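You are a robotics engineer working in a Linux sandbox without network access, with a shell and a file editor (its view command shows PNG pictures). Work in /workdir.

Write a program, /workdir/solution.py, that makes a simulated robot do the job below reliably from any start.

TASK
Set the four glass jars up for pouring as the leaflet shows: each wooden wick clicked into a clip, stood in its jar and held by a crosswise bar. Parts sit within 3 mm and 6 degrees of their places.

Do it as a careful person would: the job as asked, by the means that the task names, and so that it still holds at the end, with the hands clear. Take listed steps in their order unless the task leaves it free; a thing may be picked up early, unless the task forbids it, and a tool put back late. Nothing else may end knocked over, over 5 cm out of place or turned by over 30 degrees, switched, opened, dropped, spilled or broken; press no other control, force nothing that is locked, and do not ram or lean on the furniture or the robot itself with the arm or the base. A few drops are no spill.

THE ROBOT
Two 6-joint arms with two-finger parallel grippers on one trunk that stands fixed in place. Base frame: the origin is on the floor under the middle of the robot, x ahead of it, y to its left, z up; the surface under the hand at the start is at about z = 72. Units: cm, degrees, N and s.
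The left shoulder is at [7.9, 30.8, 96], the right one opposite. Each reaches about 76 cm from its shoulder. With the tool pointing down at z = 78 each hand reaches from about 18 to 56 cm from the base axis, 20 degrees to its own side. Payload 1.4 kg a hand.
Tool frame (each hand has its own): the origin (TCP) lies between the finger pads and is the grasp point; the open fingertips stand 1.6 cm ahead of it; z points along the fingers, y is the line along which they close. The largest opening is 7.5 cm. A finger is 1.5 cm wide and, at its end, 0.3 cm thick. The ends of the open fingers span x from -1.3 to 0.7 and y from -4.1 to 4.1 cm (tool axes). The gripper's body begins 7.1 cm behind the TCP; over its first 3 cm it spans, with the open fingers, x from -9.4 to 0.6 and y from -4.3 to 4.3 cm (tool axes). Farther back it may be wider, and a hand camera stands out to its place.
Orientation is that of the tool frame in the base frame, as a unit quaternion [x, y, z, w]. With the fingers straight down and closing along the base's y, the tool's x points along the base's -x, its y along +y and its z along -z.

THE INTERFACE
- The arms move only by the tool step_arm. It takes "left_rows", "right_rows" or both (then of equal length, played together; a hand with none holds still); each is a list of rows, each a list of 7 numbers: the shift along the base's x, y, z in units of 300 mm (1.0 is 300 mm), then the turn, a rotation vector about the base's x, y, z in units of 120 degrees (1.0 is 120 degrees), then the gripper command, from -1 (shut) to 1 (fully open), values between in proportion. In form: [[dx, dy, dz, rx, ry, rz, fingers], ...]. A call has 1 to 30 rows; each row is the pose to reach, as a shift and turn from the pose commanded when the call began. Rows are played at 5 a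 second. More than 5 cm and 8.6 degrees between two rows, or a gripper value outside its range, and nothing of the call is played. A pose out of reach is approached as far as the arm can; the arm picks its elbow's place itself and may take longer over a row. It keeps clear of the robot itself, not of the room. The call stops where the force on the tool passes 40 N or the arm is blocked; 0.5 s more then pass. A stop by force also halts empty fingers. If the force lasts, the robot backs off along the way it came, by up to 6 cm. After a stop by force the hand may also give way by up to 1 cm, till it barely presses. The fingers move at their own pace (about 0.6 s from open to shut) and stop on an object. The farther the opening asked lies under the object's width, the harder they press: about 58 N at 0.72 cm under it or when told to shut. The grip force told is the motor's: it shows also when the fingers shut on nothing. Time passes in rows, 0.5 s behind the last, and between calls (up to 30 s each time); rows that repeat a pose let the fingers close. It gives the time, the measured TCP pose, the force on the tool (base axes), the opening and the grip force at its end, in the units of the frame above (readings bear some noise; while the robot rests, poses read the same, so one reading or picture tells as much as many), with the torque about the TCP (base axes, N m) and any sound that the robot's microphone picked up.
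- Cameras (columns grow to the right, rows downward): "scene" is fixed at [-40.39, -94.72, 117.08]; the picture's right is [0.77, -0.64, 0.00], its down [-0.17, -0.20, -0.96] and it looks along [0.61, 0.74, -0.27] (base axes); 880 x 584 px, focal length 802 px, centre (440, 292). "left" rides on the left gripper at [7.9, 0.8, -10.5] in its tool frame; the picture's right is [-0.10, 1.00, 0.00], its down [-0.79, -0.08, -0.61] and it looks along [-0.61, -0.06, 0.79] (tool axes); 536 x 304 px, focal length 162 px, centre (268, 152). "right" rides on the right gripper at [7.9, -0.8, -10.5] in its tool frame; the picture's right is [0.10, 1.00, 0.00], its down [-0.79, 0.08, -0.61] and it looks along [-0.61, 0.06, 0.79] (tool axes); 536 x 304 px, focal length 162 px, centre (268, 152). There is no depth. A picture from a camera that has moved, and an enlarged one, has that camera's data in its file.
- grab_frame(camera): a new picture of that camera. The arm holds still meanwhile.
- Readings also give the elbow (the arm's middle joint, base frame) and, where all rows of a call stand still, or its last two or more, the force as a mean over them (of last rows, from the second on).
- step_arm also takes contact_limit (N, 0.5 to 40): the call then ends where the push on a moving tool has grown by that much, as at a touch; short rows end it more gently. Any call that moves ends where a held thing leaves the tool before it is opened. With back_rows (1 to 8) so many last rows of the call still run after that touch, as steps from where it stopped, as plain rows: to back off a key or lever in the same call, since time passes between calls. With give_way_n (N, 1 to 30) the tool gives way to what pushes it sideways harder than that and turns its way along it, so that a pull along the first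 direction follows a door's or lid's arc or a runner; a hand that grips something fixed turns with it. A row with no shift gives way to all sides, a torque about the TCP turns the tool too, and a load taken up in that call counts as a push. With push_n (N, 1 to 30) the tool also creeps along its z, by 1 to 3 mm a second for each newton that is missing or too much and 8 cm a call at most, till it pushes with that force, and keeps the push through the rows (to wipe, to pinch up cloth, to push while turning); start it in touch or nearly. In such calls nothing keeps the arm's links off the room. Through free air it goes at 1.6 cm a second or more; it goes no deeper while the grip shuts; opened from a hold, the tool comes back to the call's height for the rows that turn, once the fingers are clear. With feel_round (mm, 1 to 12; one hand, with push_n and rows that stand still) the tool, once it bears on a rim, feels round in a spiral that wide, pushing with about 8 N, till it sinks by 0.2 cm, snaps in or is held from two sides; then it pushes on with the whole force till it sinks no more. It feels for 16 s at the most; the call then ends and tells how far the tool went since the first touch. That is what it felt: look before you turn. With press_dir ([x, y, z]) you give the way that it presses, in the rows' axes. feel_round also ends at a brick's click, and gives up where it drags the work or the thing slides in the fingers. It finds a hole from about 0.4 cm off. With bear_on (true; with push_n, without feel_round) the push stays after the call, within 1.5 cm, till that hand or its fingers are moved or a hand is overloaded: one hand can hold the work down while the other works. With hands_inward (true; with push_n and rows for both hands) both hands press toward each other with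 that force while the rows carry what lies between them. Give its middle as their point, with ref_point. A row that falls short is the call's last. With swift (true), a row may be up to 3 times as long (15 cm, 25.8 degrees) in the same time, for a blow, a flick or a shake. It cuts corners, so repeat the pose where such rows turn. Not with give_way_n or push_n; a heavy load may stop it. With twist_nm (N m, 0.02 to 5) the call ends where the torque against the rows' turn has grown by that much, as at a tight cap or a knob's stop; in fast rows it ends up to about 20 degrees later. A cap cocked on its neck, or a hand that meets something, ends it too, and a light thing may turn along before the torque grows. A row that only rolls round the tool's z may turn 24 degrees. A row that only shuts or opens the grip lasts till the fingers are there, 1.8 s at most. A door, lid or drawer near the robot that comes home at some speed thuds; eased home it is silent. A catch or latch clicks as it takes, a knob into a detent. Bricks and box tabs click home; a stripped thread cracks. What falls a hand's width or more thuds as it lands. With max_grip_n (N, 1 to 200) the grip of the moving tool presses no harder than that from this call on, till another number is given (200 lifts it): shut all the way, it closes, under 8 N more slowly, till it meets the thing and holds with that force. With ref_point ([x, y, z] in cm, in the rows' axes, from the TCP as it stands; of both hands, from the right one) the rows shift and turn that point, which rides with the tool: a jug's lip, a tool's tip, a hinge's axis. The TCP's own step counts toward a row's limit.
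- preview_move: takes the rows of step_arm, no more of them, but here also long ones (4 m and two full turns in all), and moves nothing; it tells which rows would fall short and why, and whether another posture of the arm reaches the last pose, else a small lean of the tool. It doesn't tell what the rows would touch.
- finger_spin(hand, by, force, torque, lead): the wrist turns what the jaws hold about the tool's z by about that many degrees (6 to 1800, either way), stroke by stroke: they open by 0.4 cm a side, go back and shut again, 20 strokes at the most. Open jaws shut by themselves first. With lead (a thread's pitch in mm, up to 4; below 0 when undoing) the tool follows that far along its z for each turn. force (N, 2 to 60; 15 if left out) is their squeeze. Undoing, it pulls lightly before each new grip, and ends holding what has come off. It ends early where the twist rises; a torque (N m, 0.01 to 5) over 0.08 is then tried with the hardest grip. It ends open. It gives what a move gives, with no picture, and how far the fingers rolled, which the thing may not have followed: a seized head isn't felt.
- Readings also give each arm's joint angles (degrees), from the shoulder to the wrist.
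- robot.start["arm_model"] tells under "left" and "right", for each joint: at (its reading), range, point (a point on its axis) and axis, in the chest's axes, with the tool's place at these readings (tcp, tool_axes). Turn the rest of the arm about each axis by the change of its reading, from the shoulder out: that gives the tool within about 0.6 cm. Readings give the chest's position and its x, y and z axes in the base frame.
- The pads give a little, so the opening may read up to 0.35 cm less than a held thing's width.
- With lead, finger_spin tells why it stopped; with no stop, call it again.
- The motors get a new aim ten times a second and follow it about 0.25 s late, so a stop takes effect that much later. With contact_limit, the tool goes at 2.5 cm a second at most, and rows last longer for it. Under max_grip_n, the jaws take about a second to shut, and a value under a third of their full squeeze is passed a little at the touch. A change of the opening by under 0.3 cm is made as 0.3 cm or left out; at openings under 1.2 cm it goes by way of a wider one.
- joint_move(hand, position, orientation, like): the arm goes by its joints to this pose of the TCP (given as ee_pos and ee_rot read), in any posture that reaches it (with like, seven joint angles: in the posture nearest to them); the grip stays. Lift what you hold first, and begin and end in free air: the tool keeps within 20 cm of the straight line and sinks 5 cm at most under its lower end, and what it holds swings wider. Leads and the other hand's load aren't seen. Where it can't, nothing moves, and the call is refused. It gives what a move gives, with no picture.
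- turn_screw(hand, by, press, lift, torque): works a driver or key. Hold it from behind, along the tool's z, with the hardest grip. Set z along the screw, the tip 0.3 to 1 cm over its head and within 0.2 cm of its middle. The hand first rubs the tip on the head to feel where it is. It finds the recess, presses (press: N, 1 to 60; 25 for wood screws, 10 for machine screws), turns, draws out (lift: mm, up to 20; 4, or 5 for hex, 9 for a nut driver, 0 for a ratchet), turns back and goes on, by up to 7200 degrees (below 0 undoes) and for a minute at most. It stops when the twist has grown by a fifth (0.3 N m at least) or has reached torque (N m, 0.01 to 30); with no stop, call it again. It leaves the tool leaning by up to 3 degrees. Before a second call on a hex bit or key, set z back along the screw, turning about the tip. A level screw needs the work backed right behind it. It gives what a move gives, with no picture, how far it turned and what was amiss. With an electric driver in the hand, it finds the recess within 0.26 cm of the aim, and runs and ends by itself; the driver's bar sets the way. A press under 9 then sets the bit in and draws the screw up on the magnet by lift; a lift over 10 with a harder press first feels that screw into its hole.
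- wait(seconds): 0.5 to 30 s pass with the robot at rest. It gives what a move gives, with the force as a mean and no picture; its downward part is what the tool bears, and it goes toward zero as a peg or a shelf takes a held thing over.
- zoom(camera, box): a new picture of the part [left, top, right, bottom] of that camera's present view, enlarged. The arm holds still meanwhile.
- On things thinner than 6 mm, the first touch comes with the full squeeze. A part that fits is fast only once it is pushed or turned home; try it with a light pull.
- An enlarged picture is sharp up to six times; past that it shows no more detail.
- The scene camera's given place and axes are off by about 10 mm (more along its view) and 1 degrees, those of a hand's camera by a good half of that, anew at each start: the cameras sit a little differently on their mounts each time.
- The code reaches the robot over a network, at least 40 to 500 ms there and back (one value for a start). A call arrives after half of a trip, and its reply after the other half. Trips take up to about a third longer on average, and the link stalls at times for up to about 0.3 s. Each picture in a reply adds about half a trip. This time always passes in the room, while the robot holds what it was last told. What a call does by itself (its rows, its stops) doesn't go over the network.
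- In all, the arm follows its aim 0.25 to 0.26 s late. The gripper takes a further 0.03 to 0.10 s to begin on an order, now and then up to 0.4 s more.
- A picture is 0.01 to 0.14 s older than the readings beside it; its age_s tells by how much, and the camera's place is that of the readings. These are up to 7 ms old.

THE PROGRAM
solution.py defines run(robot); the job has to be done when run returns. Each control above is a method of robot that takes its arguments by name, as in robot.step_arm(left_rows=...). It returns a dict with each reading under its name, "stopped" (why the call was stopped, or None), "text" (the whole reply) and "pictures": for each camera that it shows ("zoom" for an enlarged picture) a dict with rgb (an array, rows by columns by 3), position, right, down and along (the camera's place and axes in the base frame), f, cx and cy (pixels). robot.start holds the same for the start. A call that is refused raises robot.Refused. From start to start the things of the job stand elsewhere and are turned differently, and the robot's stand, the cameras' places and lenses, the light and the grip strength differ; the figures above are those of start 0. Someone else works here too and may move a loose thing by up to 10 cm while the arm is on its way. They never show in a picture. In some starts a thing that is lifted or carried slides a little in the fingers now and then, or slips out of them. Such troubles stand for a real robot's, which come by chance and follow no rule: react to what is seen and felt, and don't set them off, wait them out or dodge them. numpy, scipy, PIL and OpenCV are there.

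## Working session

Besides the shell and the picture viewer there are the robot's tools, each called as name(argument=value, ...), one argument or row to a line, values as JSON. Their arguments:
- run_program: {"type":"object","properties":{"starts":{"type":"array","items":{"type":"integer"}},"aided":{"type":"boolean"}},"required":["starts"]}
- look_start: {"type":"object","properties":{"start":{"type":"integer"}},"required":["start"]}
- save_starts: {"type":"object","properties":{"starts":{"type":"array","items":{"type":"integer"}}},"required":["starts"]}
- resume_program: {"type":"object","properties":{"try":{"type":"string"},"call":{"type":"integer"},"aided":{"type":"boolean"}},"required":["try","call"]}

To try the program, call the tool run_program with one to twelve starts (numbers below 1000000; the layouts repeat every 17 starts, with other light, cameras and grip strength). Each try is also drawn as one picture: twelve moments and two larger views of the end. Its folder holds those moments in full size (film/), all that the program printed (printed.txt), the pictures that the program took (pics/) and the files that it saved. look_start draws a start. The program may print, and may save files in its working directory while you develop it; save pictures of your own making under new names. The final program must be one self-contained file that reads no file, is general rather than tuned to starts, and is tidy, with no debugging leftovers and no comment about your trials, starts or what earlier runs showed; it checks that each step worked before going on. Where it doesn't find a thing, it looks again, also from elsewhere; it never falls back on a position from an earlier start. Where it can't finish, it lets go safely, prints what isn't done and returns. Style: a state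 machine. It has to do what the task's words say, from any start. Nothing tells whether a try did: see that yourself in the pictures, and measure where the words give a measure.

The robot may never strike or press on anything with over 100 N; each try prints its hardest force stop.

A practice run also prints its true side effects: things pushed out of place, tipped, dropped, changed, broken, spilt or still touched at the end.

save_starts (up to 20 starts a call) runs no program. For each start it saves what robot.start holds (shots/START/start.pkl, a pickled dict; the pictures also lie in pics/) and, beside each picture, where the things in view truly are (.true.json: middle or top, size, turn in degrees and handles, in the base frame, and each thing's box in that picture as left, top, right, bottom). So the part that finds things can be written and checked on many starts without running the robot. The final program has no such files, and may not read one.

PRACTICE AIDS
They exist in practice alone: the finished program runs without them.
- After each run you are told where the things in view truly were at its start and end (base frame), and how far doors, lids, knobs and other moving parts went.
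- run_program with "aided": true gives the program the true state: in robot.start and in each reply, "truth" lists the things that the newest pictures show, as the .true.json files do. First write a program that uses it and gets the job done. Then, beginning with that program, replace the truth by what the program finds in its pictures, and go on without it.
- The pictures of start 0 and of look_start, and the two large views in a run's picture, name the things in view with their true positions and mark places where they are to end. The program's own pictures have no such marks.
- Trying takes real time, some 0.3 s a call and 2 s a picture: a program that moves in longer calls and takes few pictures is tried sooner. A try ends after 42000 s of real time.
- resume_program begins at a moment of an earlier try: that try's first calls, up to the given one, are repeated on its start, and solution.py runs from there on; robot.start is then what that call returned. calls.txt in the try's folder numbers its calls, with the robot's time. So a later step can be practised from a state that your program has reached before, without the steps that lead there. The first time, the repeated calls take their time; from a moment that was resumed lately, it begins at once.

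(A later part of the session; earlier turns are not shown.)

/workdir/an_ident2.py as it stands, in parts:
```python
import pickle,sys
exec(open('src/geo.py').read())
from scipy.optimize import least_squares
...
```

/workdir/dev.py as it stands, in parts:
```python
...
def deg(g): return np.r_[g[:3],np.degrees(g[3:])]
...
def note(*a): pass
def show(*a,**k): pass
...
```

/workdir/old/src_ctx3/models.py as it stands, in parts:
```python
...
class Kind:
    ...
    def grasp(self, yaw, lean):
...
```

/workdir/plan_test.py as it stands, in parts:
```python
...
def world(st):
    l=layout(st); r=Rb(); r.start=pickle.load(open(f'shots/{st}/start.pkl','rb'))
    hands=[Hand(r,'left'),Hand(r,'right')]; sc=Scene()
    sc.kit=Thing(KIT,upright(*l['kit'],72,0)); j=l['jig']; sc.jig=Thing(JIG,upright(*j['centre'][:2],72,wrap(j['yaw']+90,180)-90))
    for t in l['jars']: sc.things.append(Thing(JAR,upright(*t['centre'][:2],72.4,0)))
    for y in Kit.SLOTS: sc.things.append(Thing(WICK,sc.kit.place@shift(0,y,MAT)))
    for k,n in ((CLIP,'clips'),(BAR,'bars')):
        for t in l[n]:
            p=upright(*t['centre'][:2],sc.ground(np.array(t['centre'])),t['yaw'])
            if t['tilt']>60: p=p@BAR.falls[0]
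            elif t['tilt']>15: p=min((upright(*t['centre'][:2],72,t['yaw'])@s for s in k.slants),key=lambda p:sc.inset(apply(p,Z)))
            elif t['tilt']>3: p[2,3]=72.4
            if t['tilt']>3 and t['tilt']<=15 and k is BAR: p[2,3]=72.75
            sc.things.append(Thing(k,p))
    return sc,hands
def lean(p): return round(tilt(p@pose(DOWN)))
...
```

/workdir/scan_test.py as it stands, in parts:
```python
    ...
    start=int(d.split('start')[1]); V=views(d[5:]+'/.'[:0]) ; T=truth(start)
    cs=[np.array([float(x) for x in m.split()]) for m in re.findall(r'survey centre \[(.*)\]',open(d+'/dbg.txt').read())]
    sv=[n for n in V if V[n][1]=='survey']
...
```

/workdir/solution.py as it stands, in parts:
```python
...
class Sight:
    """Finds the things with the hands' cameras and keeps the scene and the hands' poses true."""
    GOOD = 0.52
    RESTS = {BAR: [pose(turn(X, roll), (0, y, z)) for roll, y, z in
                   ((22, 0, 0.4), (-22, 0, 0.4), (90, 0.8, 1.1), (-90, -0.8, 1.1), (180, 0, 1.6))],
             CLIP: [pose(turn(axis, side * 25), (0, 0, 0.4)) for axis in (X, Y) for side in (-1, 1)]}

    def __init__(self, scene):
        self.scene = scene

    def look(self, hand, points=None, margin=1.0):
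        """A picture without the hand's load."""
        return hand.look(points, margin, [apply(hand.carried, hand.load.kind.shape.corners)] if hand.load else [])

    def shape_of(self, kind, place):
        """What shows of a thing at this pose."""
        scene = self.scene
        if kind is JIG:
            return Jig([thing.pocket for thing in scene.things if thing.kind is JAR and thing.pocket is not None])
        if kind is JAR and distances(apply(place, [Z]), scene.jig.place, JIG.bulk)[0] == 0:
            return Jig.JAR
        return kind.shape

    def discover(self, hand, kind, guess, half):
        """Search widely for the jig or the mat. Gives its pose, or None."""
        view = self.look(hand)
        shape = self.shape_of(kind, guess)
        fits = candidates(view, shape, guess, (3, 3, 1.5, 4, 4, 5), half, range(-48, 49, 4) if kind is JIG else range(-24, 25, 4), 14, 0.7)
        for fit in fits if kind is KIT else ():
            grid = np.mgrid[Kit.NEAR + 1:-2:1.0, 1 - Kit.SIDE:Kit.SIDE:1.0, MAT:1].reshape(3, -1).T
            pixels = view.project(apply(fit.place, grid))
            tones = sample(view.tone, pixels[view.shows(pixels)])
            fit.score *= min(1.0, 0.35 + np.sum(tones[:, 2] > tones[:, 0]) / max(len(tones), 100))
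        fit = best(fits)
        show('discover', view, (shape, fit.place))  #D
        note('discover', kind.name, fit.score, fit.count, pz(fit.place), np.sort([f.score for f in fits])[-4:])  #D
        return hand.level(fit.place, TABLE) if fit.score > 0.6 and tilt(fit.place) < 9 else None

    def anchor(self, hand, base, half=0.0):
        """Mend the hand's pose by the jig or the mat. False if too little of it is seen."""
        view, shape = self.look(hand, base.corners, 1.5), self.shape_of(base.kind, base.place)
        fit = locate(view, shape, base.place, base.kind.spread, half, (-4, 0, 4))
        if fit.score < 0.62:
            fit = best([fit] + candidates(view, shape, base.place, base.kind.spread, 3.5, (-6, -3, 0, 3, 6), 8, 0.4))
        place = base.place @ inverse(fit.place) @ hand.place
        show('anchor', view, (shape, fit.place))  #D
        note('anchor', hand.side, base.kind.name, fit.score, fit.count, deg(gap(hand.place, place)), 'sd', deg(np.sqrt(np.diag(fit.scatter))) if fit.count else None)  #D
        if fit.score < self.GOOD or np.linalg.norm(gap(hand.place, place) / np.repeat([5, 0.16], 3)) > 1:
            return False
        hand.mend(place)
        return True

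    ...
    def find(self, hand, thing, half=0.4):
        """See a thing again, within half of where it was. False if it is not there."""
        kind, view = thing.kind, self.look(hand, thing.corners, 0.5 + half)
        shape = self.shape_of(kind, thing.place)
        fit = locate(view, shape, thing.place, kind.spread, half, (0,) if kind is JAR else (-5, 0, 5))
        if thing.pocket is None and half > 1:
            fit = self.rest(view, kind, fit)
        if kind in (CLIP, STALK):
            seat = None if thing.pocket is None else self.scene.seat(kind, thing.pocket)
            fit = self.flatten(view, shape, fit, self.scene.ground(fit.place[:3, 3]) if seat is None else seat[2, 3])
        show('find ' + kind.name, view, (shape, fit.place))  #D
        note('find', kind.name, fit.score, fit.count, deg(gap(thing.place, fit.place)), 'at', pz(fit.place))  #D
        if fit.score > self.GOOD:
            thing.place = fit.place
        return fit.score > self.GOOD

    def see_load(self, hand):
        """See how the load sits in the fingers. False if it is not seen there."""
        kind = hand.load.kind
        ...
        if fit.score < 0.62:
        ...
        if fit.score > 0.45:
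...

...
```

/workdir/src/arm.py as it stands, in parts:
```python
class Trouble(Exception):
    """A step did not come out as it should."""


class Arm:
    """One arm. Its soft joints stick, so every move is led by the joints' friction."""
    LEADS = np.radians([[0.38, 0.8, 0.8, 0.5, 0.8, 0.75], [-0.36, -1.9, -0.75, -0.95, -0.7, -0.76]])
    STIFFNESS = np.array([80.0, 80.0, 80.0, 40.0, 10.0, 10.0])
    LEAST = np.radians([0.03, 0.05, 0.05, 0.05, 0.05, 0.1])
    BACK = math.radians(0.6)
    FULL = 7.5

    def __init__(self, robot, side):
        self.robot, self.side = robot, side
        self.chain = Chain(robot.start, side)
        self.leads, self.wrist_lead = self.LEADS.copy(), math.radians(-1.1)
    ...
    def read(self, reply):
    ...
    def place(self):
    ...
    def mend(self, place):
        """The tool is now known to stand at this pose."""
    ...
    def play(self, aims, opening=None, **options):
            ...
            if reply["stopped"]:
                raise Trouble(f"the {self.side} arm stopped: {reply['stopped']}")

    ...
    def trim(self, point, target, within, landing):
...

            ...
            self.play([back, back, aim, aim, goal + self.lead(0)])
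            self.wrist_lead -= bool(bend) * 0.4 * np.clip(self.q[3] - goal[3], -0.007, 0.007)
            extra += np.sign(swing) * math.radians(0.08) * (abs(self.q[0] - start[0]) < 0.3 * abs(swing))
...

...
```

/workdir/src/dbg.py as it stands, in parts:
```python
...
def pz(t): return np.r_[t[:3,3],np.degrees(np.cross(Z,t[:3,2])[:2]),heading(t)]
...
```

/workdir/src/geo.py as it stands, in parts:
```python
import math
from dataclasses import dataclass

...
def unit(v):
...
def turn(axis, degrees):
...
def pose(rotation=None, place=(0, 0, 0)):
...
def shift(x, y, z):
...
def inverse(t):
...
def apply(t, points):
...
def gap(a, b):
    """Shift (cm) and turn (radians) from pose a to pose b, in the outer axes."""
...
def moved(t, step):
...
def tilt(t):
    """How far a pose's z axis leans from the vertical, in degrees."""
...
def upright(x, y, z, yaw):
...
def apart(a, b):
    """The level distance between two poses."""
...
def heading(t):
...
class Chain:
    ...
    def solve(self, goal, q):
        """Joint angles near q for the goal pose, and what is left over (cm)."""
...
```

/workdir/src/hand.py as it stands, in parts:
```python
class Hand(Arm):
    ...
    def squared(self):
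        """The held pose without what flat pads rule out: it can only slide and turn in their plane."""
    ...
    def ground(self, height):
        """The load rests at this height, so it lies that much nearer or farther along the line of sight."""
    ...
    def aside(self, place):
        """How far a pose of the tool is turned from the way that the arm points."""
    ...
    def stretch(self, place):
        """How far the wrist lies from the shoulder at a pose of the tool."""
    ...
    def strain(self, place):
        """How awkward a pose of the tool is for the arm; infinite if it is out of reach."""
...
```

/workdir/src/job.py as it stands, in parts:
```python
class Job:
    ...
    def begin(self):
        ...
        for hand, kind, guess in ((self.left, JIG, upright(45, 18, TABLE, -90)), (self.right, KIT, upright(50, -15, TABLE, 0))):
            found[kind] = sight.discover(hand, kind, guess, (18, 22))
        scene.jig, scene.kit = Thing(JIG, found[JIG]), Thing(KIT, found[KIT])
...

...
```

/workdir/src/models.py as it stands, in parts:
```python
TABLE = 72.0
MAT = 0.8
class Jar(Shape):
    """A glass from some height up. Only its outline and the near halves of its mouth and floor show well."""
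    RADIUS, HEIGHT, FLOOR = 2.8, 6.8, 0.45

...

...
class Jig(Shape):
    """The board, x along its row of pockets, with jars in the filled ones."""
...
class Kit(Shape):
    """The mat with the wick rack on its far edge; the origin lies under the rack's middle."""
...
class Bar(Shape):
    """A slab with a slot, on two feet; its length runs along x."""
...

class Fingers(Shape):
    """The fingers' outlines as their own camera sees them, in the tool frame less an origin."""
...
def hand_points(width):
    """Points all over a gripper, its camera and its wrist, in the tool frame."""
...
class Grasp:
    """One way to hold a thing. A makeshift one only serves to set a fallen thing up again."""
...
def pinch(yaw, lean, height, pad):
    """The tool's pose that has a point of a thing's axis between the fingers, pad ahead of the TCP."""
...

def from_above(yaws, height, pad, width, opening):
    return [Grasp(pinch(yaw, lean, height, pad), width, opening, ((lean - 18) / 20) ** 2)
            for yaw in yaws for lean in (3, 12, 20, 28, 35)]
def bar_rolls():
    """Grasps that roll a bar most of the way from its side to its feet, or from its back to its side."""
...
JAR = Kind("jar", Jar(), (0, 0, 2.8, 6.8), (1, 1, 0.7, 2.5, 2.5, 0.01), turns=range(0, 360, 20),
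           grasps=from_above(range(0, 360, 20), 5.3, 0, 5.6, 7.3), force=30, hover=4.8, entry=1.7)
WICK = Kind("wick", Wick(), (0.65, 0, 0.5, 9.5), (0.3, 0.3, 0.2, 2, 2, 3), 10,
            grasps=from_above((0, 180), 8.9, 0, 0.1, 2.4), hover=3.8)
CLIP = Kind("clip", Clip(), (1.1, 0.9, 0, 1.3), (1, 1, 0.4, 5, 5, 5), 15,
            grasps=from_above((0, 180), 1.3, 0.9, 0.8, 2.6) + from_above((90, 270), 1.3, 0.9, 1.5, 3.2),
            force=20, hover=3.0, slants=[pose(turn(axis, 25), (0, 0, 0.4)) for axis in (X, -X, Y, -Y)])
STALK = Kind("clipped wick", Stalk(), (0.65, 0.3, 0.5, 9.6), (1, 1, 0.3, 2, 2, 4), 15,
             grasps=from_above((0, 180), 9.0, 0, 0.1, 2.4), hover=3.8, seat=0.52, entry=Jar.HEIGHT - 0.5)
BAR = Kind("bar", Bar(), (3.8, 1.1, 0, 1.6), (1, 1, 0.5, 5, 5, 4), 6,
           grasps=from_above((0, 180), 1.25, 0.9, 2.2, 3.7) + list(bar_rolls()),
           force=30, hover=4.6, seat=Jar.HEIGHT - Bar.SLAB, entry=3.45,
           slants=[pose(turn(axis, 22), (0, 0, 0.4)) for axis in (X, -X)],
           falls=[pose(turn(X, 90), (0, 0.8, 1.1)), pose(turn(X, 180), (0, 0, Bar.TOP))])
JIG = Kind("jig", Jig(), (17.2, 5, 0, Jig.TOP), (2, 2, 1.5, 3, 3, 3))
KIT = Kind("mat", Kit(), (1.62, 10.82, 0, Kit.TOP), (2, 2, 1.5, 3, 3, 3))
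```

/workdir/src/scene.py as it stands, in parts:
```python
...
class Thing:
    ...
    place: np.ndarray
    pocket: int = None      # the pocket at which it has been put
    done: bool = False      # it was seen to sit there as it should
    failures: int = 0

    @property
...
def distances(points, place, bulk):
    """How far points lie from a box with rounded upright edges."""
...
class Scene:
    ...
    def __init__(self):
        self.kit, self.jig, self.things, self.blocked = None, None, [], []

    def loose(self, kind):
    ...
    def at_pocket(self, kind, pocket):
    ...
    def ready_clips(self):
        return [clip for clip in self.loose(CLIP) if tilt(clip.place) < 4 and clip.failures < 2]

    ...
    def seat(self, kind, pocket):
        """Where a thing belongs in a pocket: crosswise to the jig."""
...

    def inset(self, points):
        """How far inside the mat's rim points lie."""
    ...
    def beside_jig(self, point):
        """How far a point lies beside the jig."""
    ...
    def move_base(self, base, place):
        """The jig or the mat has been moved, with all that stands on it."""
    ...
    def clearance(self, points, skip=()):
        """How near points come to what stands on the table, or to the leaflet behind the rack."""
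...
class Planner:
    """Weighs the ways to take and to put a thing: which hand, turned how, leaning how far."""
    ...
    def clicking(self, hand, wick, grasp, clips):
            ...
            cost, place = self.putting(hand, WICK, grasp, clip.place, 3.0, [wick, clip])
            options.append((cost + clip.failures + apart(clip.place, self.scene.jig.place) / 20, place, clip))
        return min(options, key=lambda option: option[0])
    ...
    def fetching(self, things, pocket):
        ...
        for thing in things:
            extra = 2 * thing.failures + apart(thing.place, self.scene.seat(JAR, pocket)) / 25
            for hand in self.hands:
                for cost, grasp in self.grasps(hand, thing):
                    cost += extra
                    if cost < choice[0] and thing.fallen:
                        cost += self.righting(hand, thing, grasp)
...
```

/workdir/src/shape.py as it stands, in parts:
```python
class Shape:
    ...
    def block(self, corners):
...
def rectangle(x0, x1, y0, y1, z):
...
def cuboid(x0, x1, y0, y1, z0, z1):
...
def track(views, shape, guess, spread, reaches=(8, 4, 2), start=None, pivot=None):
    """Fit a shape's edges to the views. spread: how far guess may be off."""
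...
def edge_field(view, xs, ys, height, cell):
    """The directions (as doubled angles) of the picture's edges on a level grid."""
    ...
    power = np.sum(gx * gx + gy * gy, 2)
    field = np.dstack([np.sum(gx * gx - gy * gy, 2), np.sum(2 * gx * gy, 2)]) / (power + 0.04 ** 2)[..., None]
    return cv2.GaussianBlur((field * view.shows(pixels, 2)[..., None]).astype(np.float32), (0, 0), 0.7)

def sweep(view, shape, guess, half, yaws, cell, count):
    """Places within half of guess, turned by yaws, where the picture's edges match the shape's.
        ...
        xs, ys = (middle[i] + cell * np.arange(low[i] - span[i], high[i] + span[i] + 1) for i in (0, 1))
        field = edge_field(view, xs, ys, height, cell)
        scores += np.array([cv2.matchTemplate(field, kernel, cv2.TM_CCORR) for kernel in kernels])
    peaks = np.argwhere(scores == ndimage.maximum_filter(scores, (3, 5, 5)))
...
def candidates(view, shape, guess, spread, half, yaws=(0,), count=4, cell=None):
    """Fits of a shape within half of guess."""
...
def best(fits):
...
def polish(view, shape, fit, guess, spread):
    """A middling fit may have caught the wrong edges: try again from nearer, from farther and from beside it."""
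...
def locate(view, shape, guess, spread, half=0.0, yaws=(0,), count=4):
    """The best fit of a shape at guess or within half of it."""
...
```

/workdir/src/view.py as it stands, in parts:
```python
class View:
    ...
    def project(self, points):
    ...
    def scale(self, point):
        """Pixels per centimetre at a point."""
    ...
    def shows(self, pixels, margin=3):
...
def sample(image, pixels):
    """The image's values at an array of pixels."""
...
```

```bash
cd /workdir && python3 - <<'E'
from plan_test import *
sc,hands=world(10); P=Planner(sc,hands)
for th in sc.things:
    if tilt(th.place)>10:
        print(th.kind.name, th.place.round(2), sc.inset(th.place[:3,3]))
        for h in hands:
            for g in th.kind.grasps:
                if g.release is not None: continue
                pl=th.place@g.tool; pts=apply(pl,hand_points(g.opening))
                if h.stretch(pl)<54 and h.aside(pl)<125: print(h.side,lean(pl),round(h.stretch(pl),1),round(h.aside(pl)),'gr',np.min(pts[:,2]-sc.ground(pts)).round(2),'room',sc.clearance(pts,[th]).round(2),'strain',round(h.strain(pl),2),np.degrees(h.solve(pl)[0]).round())
E
```

```text
clip [[  0.13  -0.99  -0.06  49.  ]
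 [  0.9    0.14  -0.42 -36.6 ]
 [  0.42   0.     0.91  72.4 ]
 [  0.     0.     0.     1.  ]] -1.0600000000000023
right 28 44.4 92 gr 0.74 room 1.76 strain 0.08 [-15.  53.  83.  48.  62. -98.]
right 37 45.3 92 gr 0.71 room 2.05 strain 0.32 [ -19.   56.   80.   52.   54. -103.]
right 45 46.3 92 gr 0.69 room 2.16 strain 0.76 [ -21.   60.   75.   58.   47. -109.]
right 53 47.4 92 gr -0.27 room 2.18 strain inf [ -24.   65.   69.   66.   40. -115.]
right 60 48.5 92 gr -1.98 room 2.2 strain inf [ -26.   71.   61.   76.   35. -118.]
right 22 45.8 88 gr 0.76 room 2.22 strain 0.0 [-23.  60.  78.  49.  69.  74.]
right 13 44.8 88 gr 0.84 room 2.26 strain 0.0 [-20.  56.  82.  46.  77.  78.]
right 5 44.2 88 gr 0.92 room 2.11 strain 0.0 [-17.  53.  84.  44.  85.  81.]
right 3 43.8 89 gr 0.95 room 0.94 strain 0.0 [-14.  51.  86.  43.  93.  84.]
right 10 43.6 89 gr 0.87 room 0.31 strain 0.0 [-11.  50.  86.  43. 100.  87.]
right 25 47.9 1 gr 0.21 room 1.59 strain 0.0 [-18.  62.  68.  51.  65. -10.]
right 28 44.1 3 gr 0.13 room 1.97 strain 0.0 [-19.  54.  85.  34.  64.  -7.]
right 32 40.7 7 gr 0.07 room 2.16 strain 0.0 [-20.  48.  98.  18.  63.  -3.]
right 37 37.3 11 gr 0.03 room 2.29 strain 0.0 [-20.  44. 109.   2.  62.   0.]
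right 42 34.5 15 gr 0.0 room 0.82 strain 0.13 [-21.  41. 117. -12.  62.   4.]
bar [[ -0.97   0.24   0.1   38.9 ]
 [ -0.26  -0.9   -0.36 -37.9 ]
 [  0.    -0.37   0.93  72.4 ]
 [  0.     0.     0.     1.  ]] -2.3599999999999994
right 22 41.8 29 gr 0.18 room 5.99 strain 0.0 [-20.  50.  93.  48.  70. -36.]
right 25 38.8 25 gr 0.09 room 6.89 strain 0.0 [-23.  44. 103.  37.  65. -36.]
right 29 36.2 22 gr 0.04 room 7.31 strain 0.0 [-25.  40. 111.  26.  61. -35.]
right 35 33.6 19 gr -0.01 room 7.63 strain 0.21 [-27.  37. 119.  15.  56. -34.]
right 41 31.5 15 gr -0.04 room 7.75 strain 0.68 [-30.  35. 126.   5.  52. -33.]
```

```bash
cd /workdir && cp -r src old/src_ctx5a && python3 - <<'E'
import re
def sub(path, old, new, count=1):
    s=open(path).read()
    assert old in s, (path, old)
    open(path,'w').write(s.replace(old,new,count))

# arm
sub('src/arm.py','''    """A step did not come out as it should."""
''','''    """A step did not come out as it should."""


class Slip(Trouble):
    """The held thing has left the fingers."""


class Astray(Trouble):
    """The jig or the mat is not seen where it was."""

    def __init__(self, base):
        super().__init__(f"the {base.kind.name} is not seen where it was")
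        self.base = base
''')
sub('src/arm.py','''                raise Trouble(f"the {self.side} arm stopped: {reply['stopped']}")''',
'''                trouble = Slip if "left the tool" in reply["stopped"] else Trouble
                raise trouble(f"the {self.side} arm stopped: {reply['stopped']}")''')
sub('src/arm.py','bool(bend) * 0.4 * np.clip','bool(bend) * 0.5 * np.clip')
sub('src/geo.py','from dataclasses import dataclass','from dataclasses import dataclass, field')
sub('src/shape.py','''    field = np.dstack([np.sum(gx * gx - gy * gy, 2), np.sum(2 * gx * gy, 2)]) / (power + 0.04 ** 2)[..., None]
    return cv2.GaussianBlur((field * view''','''    ways = np.dstack([np.sum(gx * gx - gy * gy, 2), np.sum(2 * gx * gy, 2)]) / (power + 0.04 ** 2)[..., None]
    return cv2.GaussianBlur((ways * view''')
sub('src/shape.py','''        field = edge_field(view, xs, ys, height, cell)
        scores += np.array([cv2.matchTemplate(field, kernel''','''        edges = edge_field(view, xs, ys, height, cell)
        scores += np.array([cv2.matchTemplate(edges, kernel''')

# models
sub('src/models.py','''class Fingers(Shape):''','''class Threaded(Stalk):
    """A clipped wick under the bar that holds it."""

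    def __init__(self):
        super().__init__()
        rim = Jar.HEIGHT - Jar.BED
        self.block(cuboid(-3.8, 3.8, -1.1, 1.1, rim, rim + Bar.TOP - Bar.SLAB))


class Fingers(Shape):''')
sub('src/models.py','RADIUS, HEIGHT, FLOOR = 2.8, 6.8, 0.45','RADIUS, HEIGHT, FLOOR, BED = 2.8, 6.8, 0.45, 0.52')
sub('src/models.py','''def from_above(yaws, height, pad, width, opening):
    return [Grasp(pinch(yaw, lean, height, pad), width, opening, ((lean - 18) / 20) ** 2)''','''def from_above(yaws, height, pad, width, opening, cost=0.0):
    return [Grasp(pinch(yaw, lean, height, pad), width, opening, cost + ((lean - 18) / 20) ** 2)''')
sub('src/models.py','slants=[pose(turn(axis, 25), (0, 0, 0.4)) for axis in (X, -X, Y, -Y)])','slants=[pose(turn(axis, 25)) for axis in (X, Y)])')
sub('src/models.py','hover=3.8, seat=0.52, entry=Jar.HEIGHT - 0.5)','''hover=3.8, seat=Jar.BED, entry=Jar.HEIGHT - 0.5,
             slants=[pose(turn(unit(axis), 20), 0.3 * Z) for axis in (X, Y, X + Y, X - Y)])''')
sub('src/models.py','''grasps=from_above((0, 180), 1.25, 0.9, 2.2, 3.7) + list(bar_rolls()),''','''grasps=[*from_above((0, 180), 1.25, 0.9, 2.2, 3.7), *from_above((0, 180), 1.7, 0.9, 2.2, 3.4, 1.0), *bar_rolls()],''')
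sub('src/models.py','''slants=[pose(turn(axis, 22), (0, 0, 0.4)) for axis in (X, -X)],
           falls=''','''slants=[pose(turn(X, 22))], falls=''')

# scene
sub('src/scene.py','''    pocket: int = None      # the pocket at which it has been put
    done: bool = False      # it was seen to sit there as it should
    failures: int = 0
''','''    pocket: int = None                          # the pocket at which it has been put
    done: bool = False                          # it was seen to sit there as it should
    tried: list = field(default_factory=list)   # the grasps with which something went wrong
''')
sub('src/scene.py','''        self.kit, self.jig, self.things, self.blocked = None, None, [], []
''','''        self.kit, self.jig = None, None
        self.things, self.lost, self.blocked = [], [], []

    def missing(self, kind):
        """How many things of a kind are not known to lie anywhere."""
        if kind is STALK:
            return min(self.missing(WICK), self.missing(CLIP))
        return 4 - sum(thing.kind is kind or thing.kind is STALK and kind in (WICK, CLIP) for thing in self.things)

    def enter(self, kind, place):
        """A thing is seen at this pose. Gives it as it is known, or None if another thing takes up that room."""
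        new = Thing(kind, place, self.pocket_at(place[:3, 3]) if kind in (JAR, STALK, BAR) else None)
        for thing in self.things + self.lost:
            if distances(new.middle, thing.place, thing.kind.bulk) < 0.5:
                if thing.kind is kind:
                    new = thing
                    break
                if thing in self.things and (thing.kind is not JAR or thing.pocket is None):
                    return None
        if not new.done:
            new.place, new.pocket = place, self.pocket_at(place[:3, 3])
        if new not in self.things:
            self.things.append(new)
        self.lost = [thing for thing in self.lost if thing is not new]
        return new
''')
sub('src/scene.py','tilt(clip.place) < 4 and clip.failures < 2]','tilt(clip.place) < 4 and len(clip.tried) < 2]')
sub('src/scene.py','''    def inset(self, points):''','''    def pocket_at(self, point):
        """The pocket that a point lies over, or None."""
        return next((k for k in range(4) if apart(self.seat(JAR, k), pose(None, point)) < Jar.RADIUS), None)

    def floor(self, kind, point):
        """The height at which a thing stands at a point."""
        pocket = self.pocket_at(point)
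        if pocket is not None:
            return self.seat(STALK if kind is CLIP else kind, pocket)[2, 3]
        return TABLE + Jig.TOP if self.beside_jig(point) == 0 else self.ground(point)

    def homes(self, kind):
        """The places off the table where a thing that is missed may yet stand."""
        if kind is WICK:
            return [self.kit.place @ shift(0, y, MAT) for y in Kit.SLOTS]
        return [self.seat(kind, k) for k in range(4) if kind is not CLIP and not self.at_pocket(kind, k)]

    def inset(self, points):''')
sub('src/scene.py','cost + clip.failures + apart','cost + len(clip.tried) + apart')
sub('src/scene.py','''            extra = 2 * thing.failures + apart(thing.place, self.scene.seat(JAR, pocket)) / 25
''','''            extra = len(thing.tried) + apart(thing.place, self.scene.seat(JAR, pocket)) / 25
''')
sub('src/scene.py','''                    cost += extra
''','''                    cost += extra + 2 * thing.tried.count(grasp)
''')
s=open('src/scene.py').read()
s=s.replace("new = Thing(kind, place, self.pocket_at(place[:3, 3]) if kind in (JAR, STALK, BAR) else None)","new = Thing(kind, place)")
open('src/scene.py','w').write(s)
sub('plan_test.py',"(upright(*t['centre'][:2],72,t['yaw'])@s for s in k.slants)","(upright(*t['centre'][:2],72.4,t['yaw']+a)@s for s in k.slants for a in (0,180))")
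E
cat > src/sight.py <<'E'


class Sight:
    """Finds the things with the hands' cameras and keeps the scene and the hands' poses true."""
    GOOD = 0.52
    THREADED = Threaded()

    def __init__(self, scene):
        self.scene = scene

    def look(self, hand, points=None, margin=1.0, hide=()):
        """A picture without the hand's load."""
        load = [apply(hand.carried, hand.load.kind.shape.corners)] if hand.load else []
        return hand.look(points, margin, load + list(hide))

    def shape_of(self, kind, place):
        """What shows of a thing at this pose."""
        scene = self.scene
        if kind is JIG:
            return Jig([thing.pocket for thing in scene.things if thing.kind is JAR and thing.pocket is not None])
        if kind is JAR and distances(apply(place, Z), scene.jig.place, JIG.bulk) == 0:
            return Jig.JAR
        if kind is STALK and any(thing.kind is BAR and apart(thing.place, place) < 1 for thing in scene.things):
            return self.THREADED
        return kind.shape

    def discover(self, hand, kind, guess, half):
        """Search widely for the jig or the mat. Gives its pose, or None."""
        view, shape = self.look(hand), self.shape_of(kind, guess)
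        yaws = range(-48, 49, 4) if kind is JIG else range(-24, 25, 4)
        fits = candidates(view, shape, guess, (3, 3, 1.5, 4, 4, 5), half, yaws, 14, 0.7)
        for fit in fits if kind is KIT else ():
            grid = np.mgrid[Kit.NEAR + 1:-2:1.0, 1 - Kit.SIDE:Kit.SIDE:1.0, MAT:1].reshape(3, -1).T
            pixels = view.project(apply(fit.place, grid))
            tones = sample(view.tone, pixels[view.shows(pixels)])
            fit.score *= min(1.0, 0.35 + np.sum(tones[:, 2] > tones[:, 0]) / max(len(tones), 100))
        fit = best(fits)
        show('discover', view, (shape, fit.place))  #D
        note('discover', kind.name, fit.score, fit.count, pz(fit.place), np.sort([f.score for f in fits])[-4:])  #D
        return hand.level(fit.place, TABLE) if fit.score > 0.58 and tilt(fit.place) < 9 else None

    def anchor(self, hand, base, half=0.0):
        """Mend the hand's pose by the jig or the mat. False if too little of it is seen."""
        bars = [thing.corners for thing in self.scene.things if thing.kind is BAR and thing.pocket is not None]
        view, shape = self.look(hand, base.corners, 1.5, bars), self.shape_of(base.kind, base.place)
        fit = locate(view, shape, base.place, base.kind.spread, half, (-4, 0, 4))
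        if fit.score < 0.62:
            fit = best([fit] + candidates(view, shape, base.place, base.kind.spread, 3.5, (-6, -3, 0, 3, 6), 8, 0.4))
        place = base.place @ inverse(fit.place) @ hand.place
        show('anchor', view, (shape, fit.place))  #D
        note('anchor', hand.side, base.kind.name, fit.score, fit.count, deg(gap(hand.place, place)), 'fix', deg(np.r_[hand.offset, hand.twist]))  #D
        if fit.score < self.GOOD or np.linalg.norm(gap(hand.place, place) / np.repeat([5, 0.16], 3)) > 1:
            return False
        hand.mend(place)
        return True

    def tie(self, hand, other):
        """The hand knows the mat and the other hand the jig: make the two agree by a picture of the jig."""
        scene, view = self.scene, self.look(hand)
        fit = locate(view, JIG.shape, scene.jig.place, JIG.spread, 3.5, (-6, -3, 0, 3, 6))
        show('tie', view, (JIG.shape, fit.place)); note('tie', fit.score, deg(gap(scene.jig.place, fit.place)))  #D
        if fit.score > 0.6:
            place = upright(*fit.place[:2, 3], TABLE, heading(fit.place))
            between = moved(place, gap(place, scene.jig.place) / 2)
            for who, base, change in ((other, scene.jig, between @ inverse(scene.jig.place)),
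                                      (hand, scene.kit, between @ inverse(place))):
                who.mend(change @ who.place)
                scene.move_base(base, change @ base.place)

    def rest(self, view, kind, fit):
        """Try whether a thing that fits badly leans on an edge or lies on its side."""
        x, y, _ = middle = apply(fit.place, kind.shape.middle)
        flat = upright(x, y, max(self.scene.floor(kind, middle) - MAT / 2, TABLE + MAT / 2), heading(fit.place))
        least = max(fit.score + 0.06, 0.62)
        for rest in [*kind.slants, *(kind.falls if kind is BAR else ())] if fit.score < 0.7 else ():
            other = best(candidates(view, kind.shape, flat @ rest, kind.spread, 1.2, (-8, 0, 8, 172, 180, 188), 4))
            if other.score > least:
                fit, least = other, other.score
        return fit

    def flatten(self, view, kind, shape, fit):
        """A small thing's tilt and distance show poorly: have it stand flat if that fits as well."""
        height = self.scene.floor(kind, fit.place[:3, 3])
        if kind is JAR or tilt(fit.place) > (18 if kind is BAR else 8) or abs(fit.place[2, 3] - height) > 0.6:
            return fit
        flat = upright(*fit.place[:2, 3], height, heading(fit.place))
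        level = track([view], shape, flat, (1, 1, 0.02, 0.5, 0.5, 5), (4, 2, 2), fit.place)
        note('  flatten', fit.score, level.score, pz(fit.place), pz(level.place))  #D
        return level if level.score > fit.score - 0.05 else fit

    def find(self, hand, thing, half=0.4, least=GOOD):
        """See a thing again, within half of where it was. False if it is not there."""
        kind, view = thing.kind, self.look(hand, thing.corners, 0.5 + half)
        shape = self.shape_of(kind, thing.place)
        fit = locate(view, shape, thing.place, kind.spread, half, (0,) if kind is JAR else (-5, 0, 5))
        fit = self.flatten(view, kind, shape, self.rest(view, kind, fit) if half > 1 else fit)
        show('find ' + kind.name, view, (shape, fit.place))  #D
        note('find', kind.name, fit.score, fit.count, deg(gap(thing.place, fit.place)), 'at', pz(fit.place))  #D
        if fit.score > least:
            thing.place = fit.place
        return fit.score > least

    def see_load(self, hand):
        """See how the load sits in the fingers. False if it is not seen there."""
        kind, square = hand.load.kind, hand.squared()
        view = hand.look(apply(hand.carried, kind.shape.corners), 1.2)
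        shape = self.shape_of(kind, hand.carried)
        spread = (0.15, 0.1, 0.15, 0.7, 1.0, 0.7) if kind in (WICK, STALK) else (0.4, 0.15, 0.4, 1.5, 3, 1.5)
        fit = track([view], shape, hand.place @ square, spread, (10, 6, 3, 2), hand.carried, hand.place)
        if fit.score < 0.62:
            slides = [shift(x, 0, z) for x in (-0.5, 0, 0.5) for z in (-0.5, 0, 0.5, 1)]
            slides += [pose(turn(Y, angle)) for angle in (-12, -8, -4, 4, 8, 12)]
            other = best([track([view], shape, hand.place @ slide @ square, spread, (10, 6, 3, 2), None, hand.place)
                          for slide in slides])
            fit = other if other.score > fit.score + 0.04 else fit
        show('load', view, (shape, fit.place))  #D
        note('load', kind.name, fit.score, fit.count, deg(gap(hand.carried, fit.place)), 'in hand', deg(gap(inverse(hand.grasp.tool), inverse(hand.place) @ fit.place)), 'width', hand.width)  #D
        if fit.score > 0.45:
            hand.held = inverse(hand.place) @ fit.place
        return fit.score > 0.45

    def clip_on(self, hand):
        """How well a clip is seen on the foot of the held wick."""
        view = hand.look(apply(hand.carried, CLIP.shape.corners), 1.0)
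        fit = best([track([view], CLIP.shape, hand.carried @ shift(x, 0, z), (0.2, 0.2, 0.2, 2, 2, 2), (8, 4, 2))
                    for x in (-0.25, 0, 0.25) for z in (-0.3, 0, 0.2)])
        show('clip on', view, (CLIP.shape, fit.place)); note('clip on', hand.load.kind.name, fit.score, deg(gap(hand.carried, fit.place)))  #D
        return fit.score

    def survey(self, hand, centre):
        """(picture, middle, half size) for each quarter of the table round a point, and for the whole."""
        parts = [(centre + (x, y, 0), (7, 10)) for x in (-6, 6) for y in (-9, 9)] + [(centre, (14, 20))]
        shots = [(self.look(hand, middle + rectangle(-x, x, -y, y, 0), 2.8), middle, (x, y))
                 for middle, (x, y) in parts]
        for shot in shots:  #D
            show('survey', shot[0])  #D
        note('survey centre', centre)  #D
        return shots

    def spot(self, shots, kind, rest):
        """Fits of things of one kind that lie in one way; rest is their pose on the ground."""
        rough, fits, views, shape = [], [], [shot[0] for shot in shots], kind.shape
        yaws = range(0, 180 if tilt(rest) < 45 else 360, kind.step)
        for view, middle, half in shots:
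            guess = upright(*middle[:2], TABLE + MAT / 2, 0) @ rest
            cell = 1.2 * max(shape.cell, 1.2 / float(view.scale(apply(guess, shape.middle))))
            rough += sweep(view, shape, guess, half, yaws, cell, 8)
        for start in sorted(rough, key=lambda fit: -fit.score)[:24]:
            middle, corners = apply(start.place, shape.middle), apply(start.place, shape.corners)
            if any(np.linalg.norm(middle - apply(f.place, shape.middle)) < 2 and f.score > 0.68 for f in fits):
                continue
            view = max(views, key=lambda v: v.shows(v.project(corners)).mean() + v.f / 1e4)
            fit = track([view], shape, start.place, kind.spread, (7, 4, 2))
            fit = polish(view, shape, fit, start.place, kind.spread)
            if fit.score > 0.4:
                fits.append(self.flatten(view, kind, shape, self.rest(view, kind, fit)))
        return sorted((fit for fit in fits if fit.score > 0.56), key=lambda fit: -fit.score)

    def scan(self, hand, centre, kinds):
        """Enter all things of these kinds that lie round a point."""
        scene, shots = self.scene, self.survey(hand, centre)
        for kind in kinds:
            seen = []
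            for rest in [np.eye(4), *kind.falls]:
                for fit in self.spot(shots, kind, rest):
                    middle = Thing(kind, fit.place).middle
                    if len(seen) < 4 and all(distances(middle, thing.place, kind.bulk) > 0.5 for thing in seen):
                        seen += filter(None, [scene.enter(kind, fit.place)])
                        note('scan', kind.name, fit.score, pz(fit.place))  #D
                if scene.missing(kind) <= 0:
                    break
            unseen = sorted(set(scene.loose(kind)) - set(seen), key=lambda t: np.linalg.norm(t.middle - centre))
            for thing in unseen[:max(-scene.missing(kind), 0)]:
                scene.things.remove(thing)
            show('scan', shots[4][0], *[(kind.shape, t.place) for t in seen])  #D

    def visit_homes(self, hand, centre, kind):
        """Look for a missing thing in the rack or at the pockets near a point."""
        for place in self.scene.homes(kind):
            thing = Thing(kind, place)
            if self.scene.missing(kind) > 0 and apart(place, pose(None, centre)) < 14:
                if self.find(hand, thing, 1.2, 0.62):
                    self.scene.enter(kind, thing.place)
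E
python3 plan_test.py 10 1
```

```text
10 9s Lj28:0.2>0.0 Lj20:0.1>0.0 Lj20:0.0>0.0 Lj20:0.0>0.0 
     Rw20:0.0c1.2~0.3(-19,22,30) Lc20:0.0>0.0 Rw20:0.0c1.5~0.3(-19,22,30) Lc20:0.0>0.0 Rw28:0.2c1.9>0.4 TIDY4.3/1.9 Rw20:0.0c1.5>0.0 
     Lb20:1.1>0.0 Rb12:0.2~0.4(-19,28,-90) Lb20:0.0>0.0 Rb29:0.0>1.3 Rb12:0.3>0.2
1 8s Lj28:0.3>0.0 Lj20:0.0>0.0 Lj20:0.0>0.0 Lj20:0.0>0.0 
     Rw28:0.3c1.4~0.3(-19,22,30) Lc20:0.0>0.0 Rw28:0.2c1.6~0.3(-19,22,30) Lc20:0.0>0.0 Rw35:0.7c2.0>0.3 Rw28:0.2c2.5>0.0 
     Lb28:0.3>0.0 Rb12:0.2~0.4(-19,29,-90) Lb20:0.0>0.0 Rb28:0.8>0.8 Rb0:0.0ROLL q[-26.  53. 108.  12.  30.   9.]~0.2(-15,-6,-30) Rb20:0.1>0.1
```

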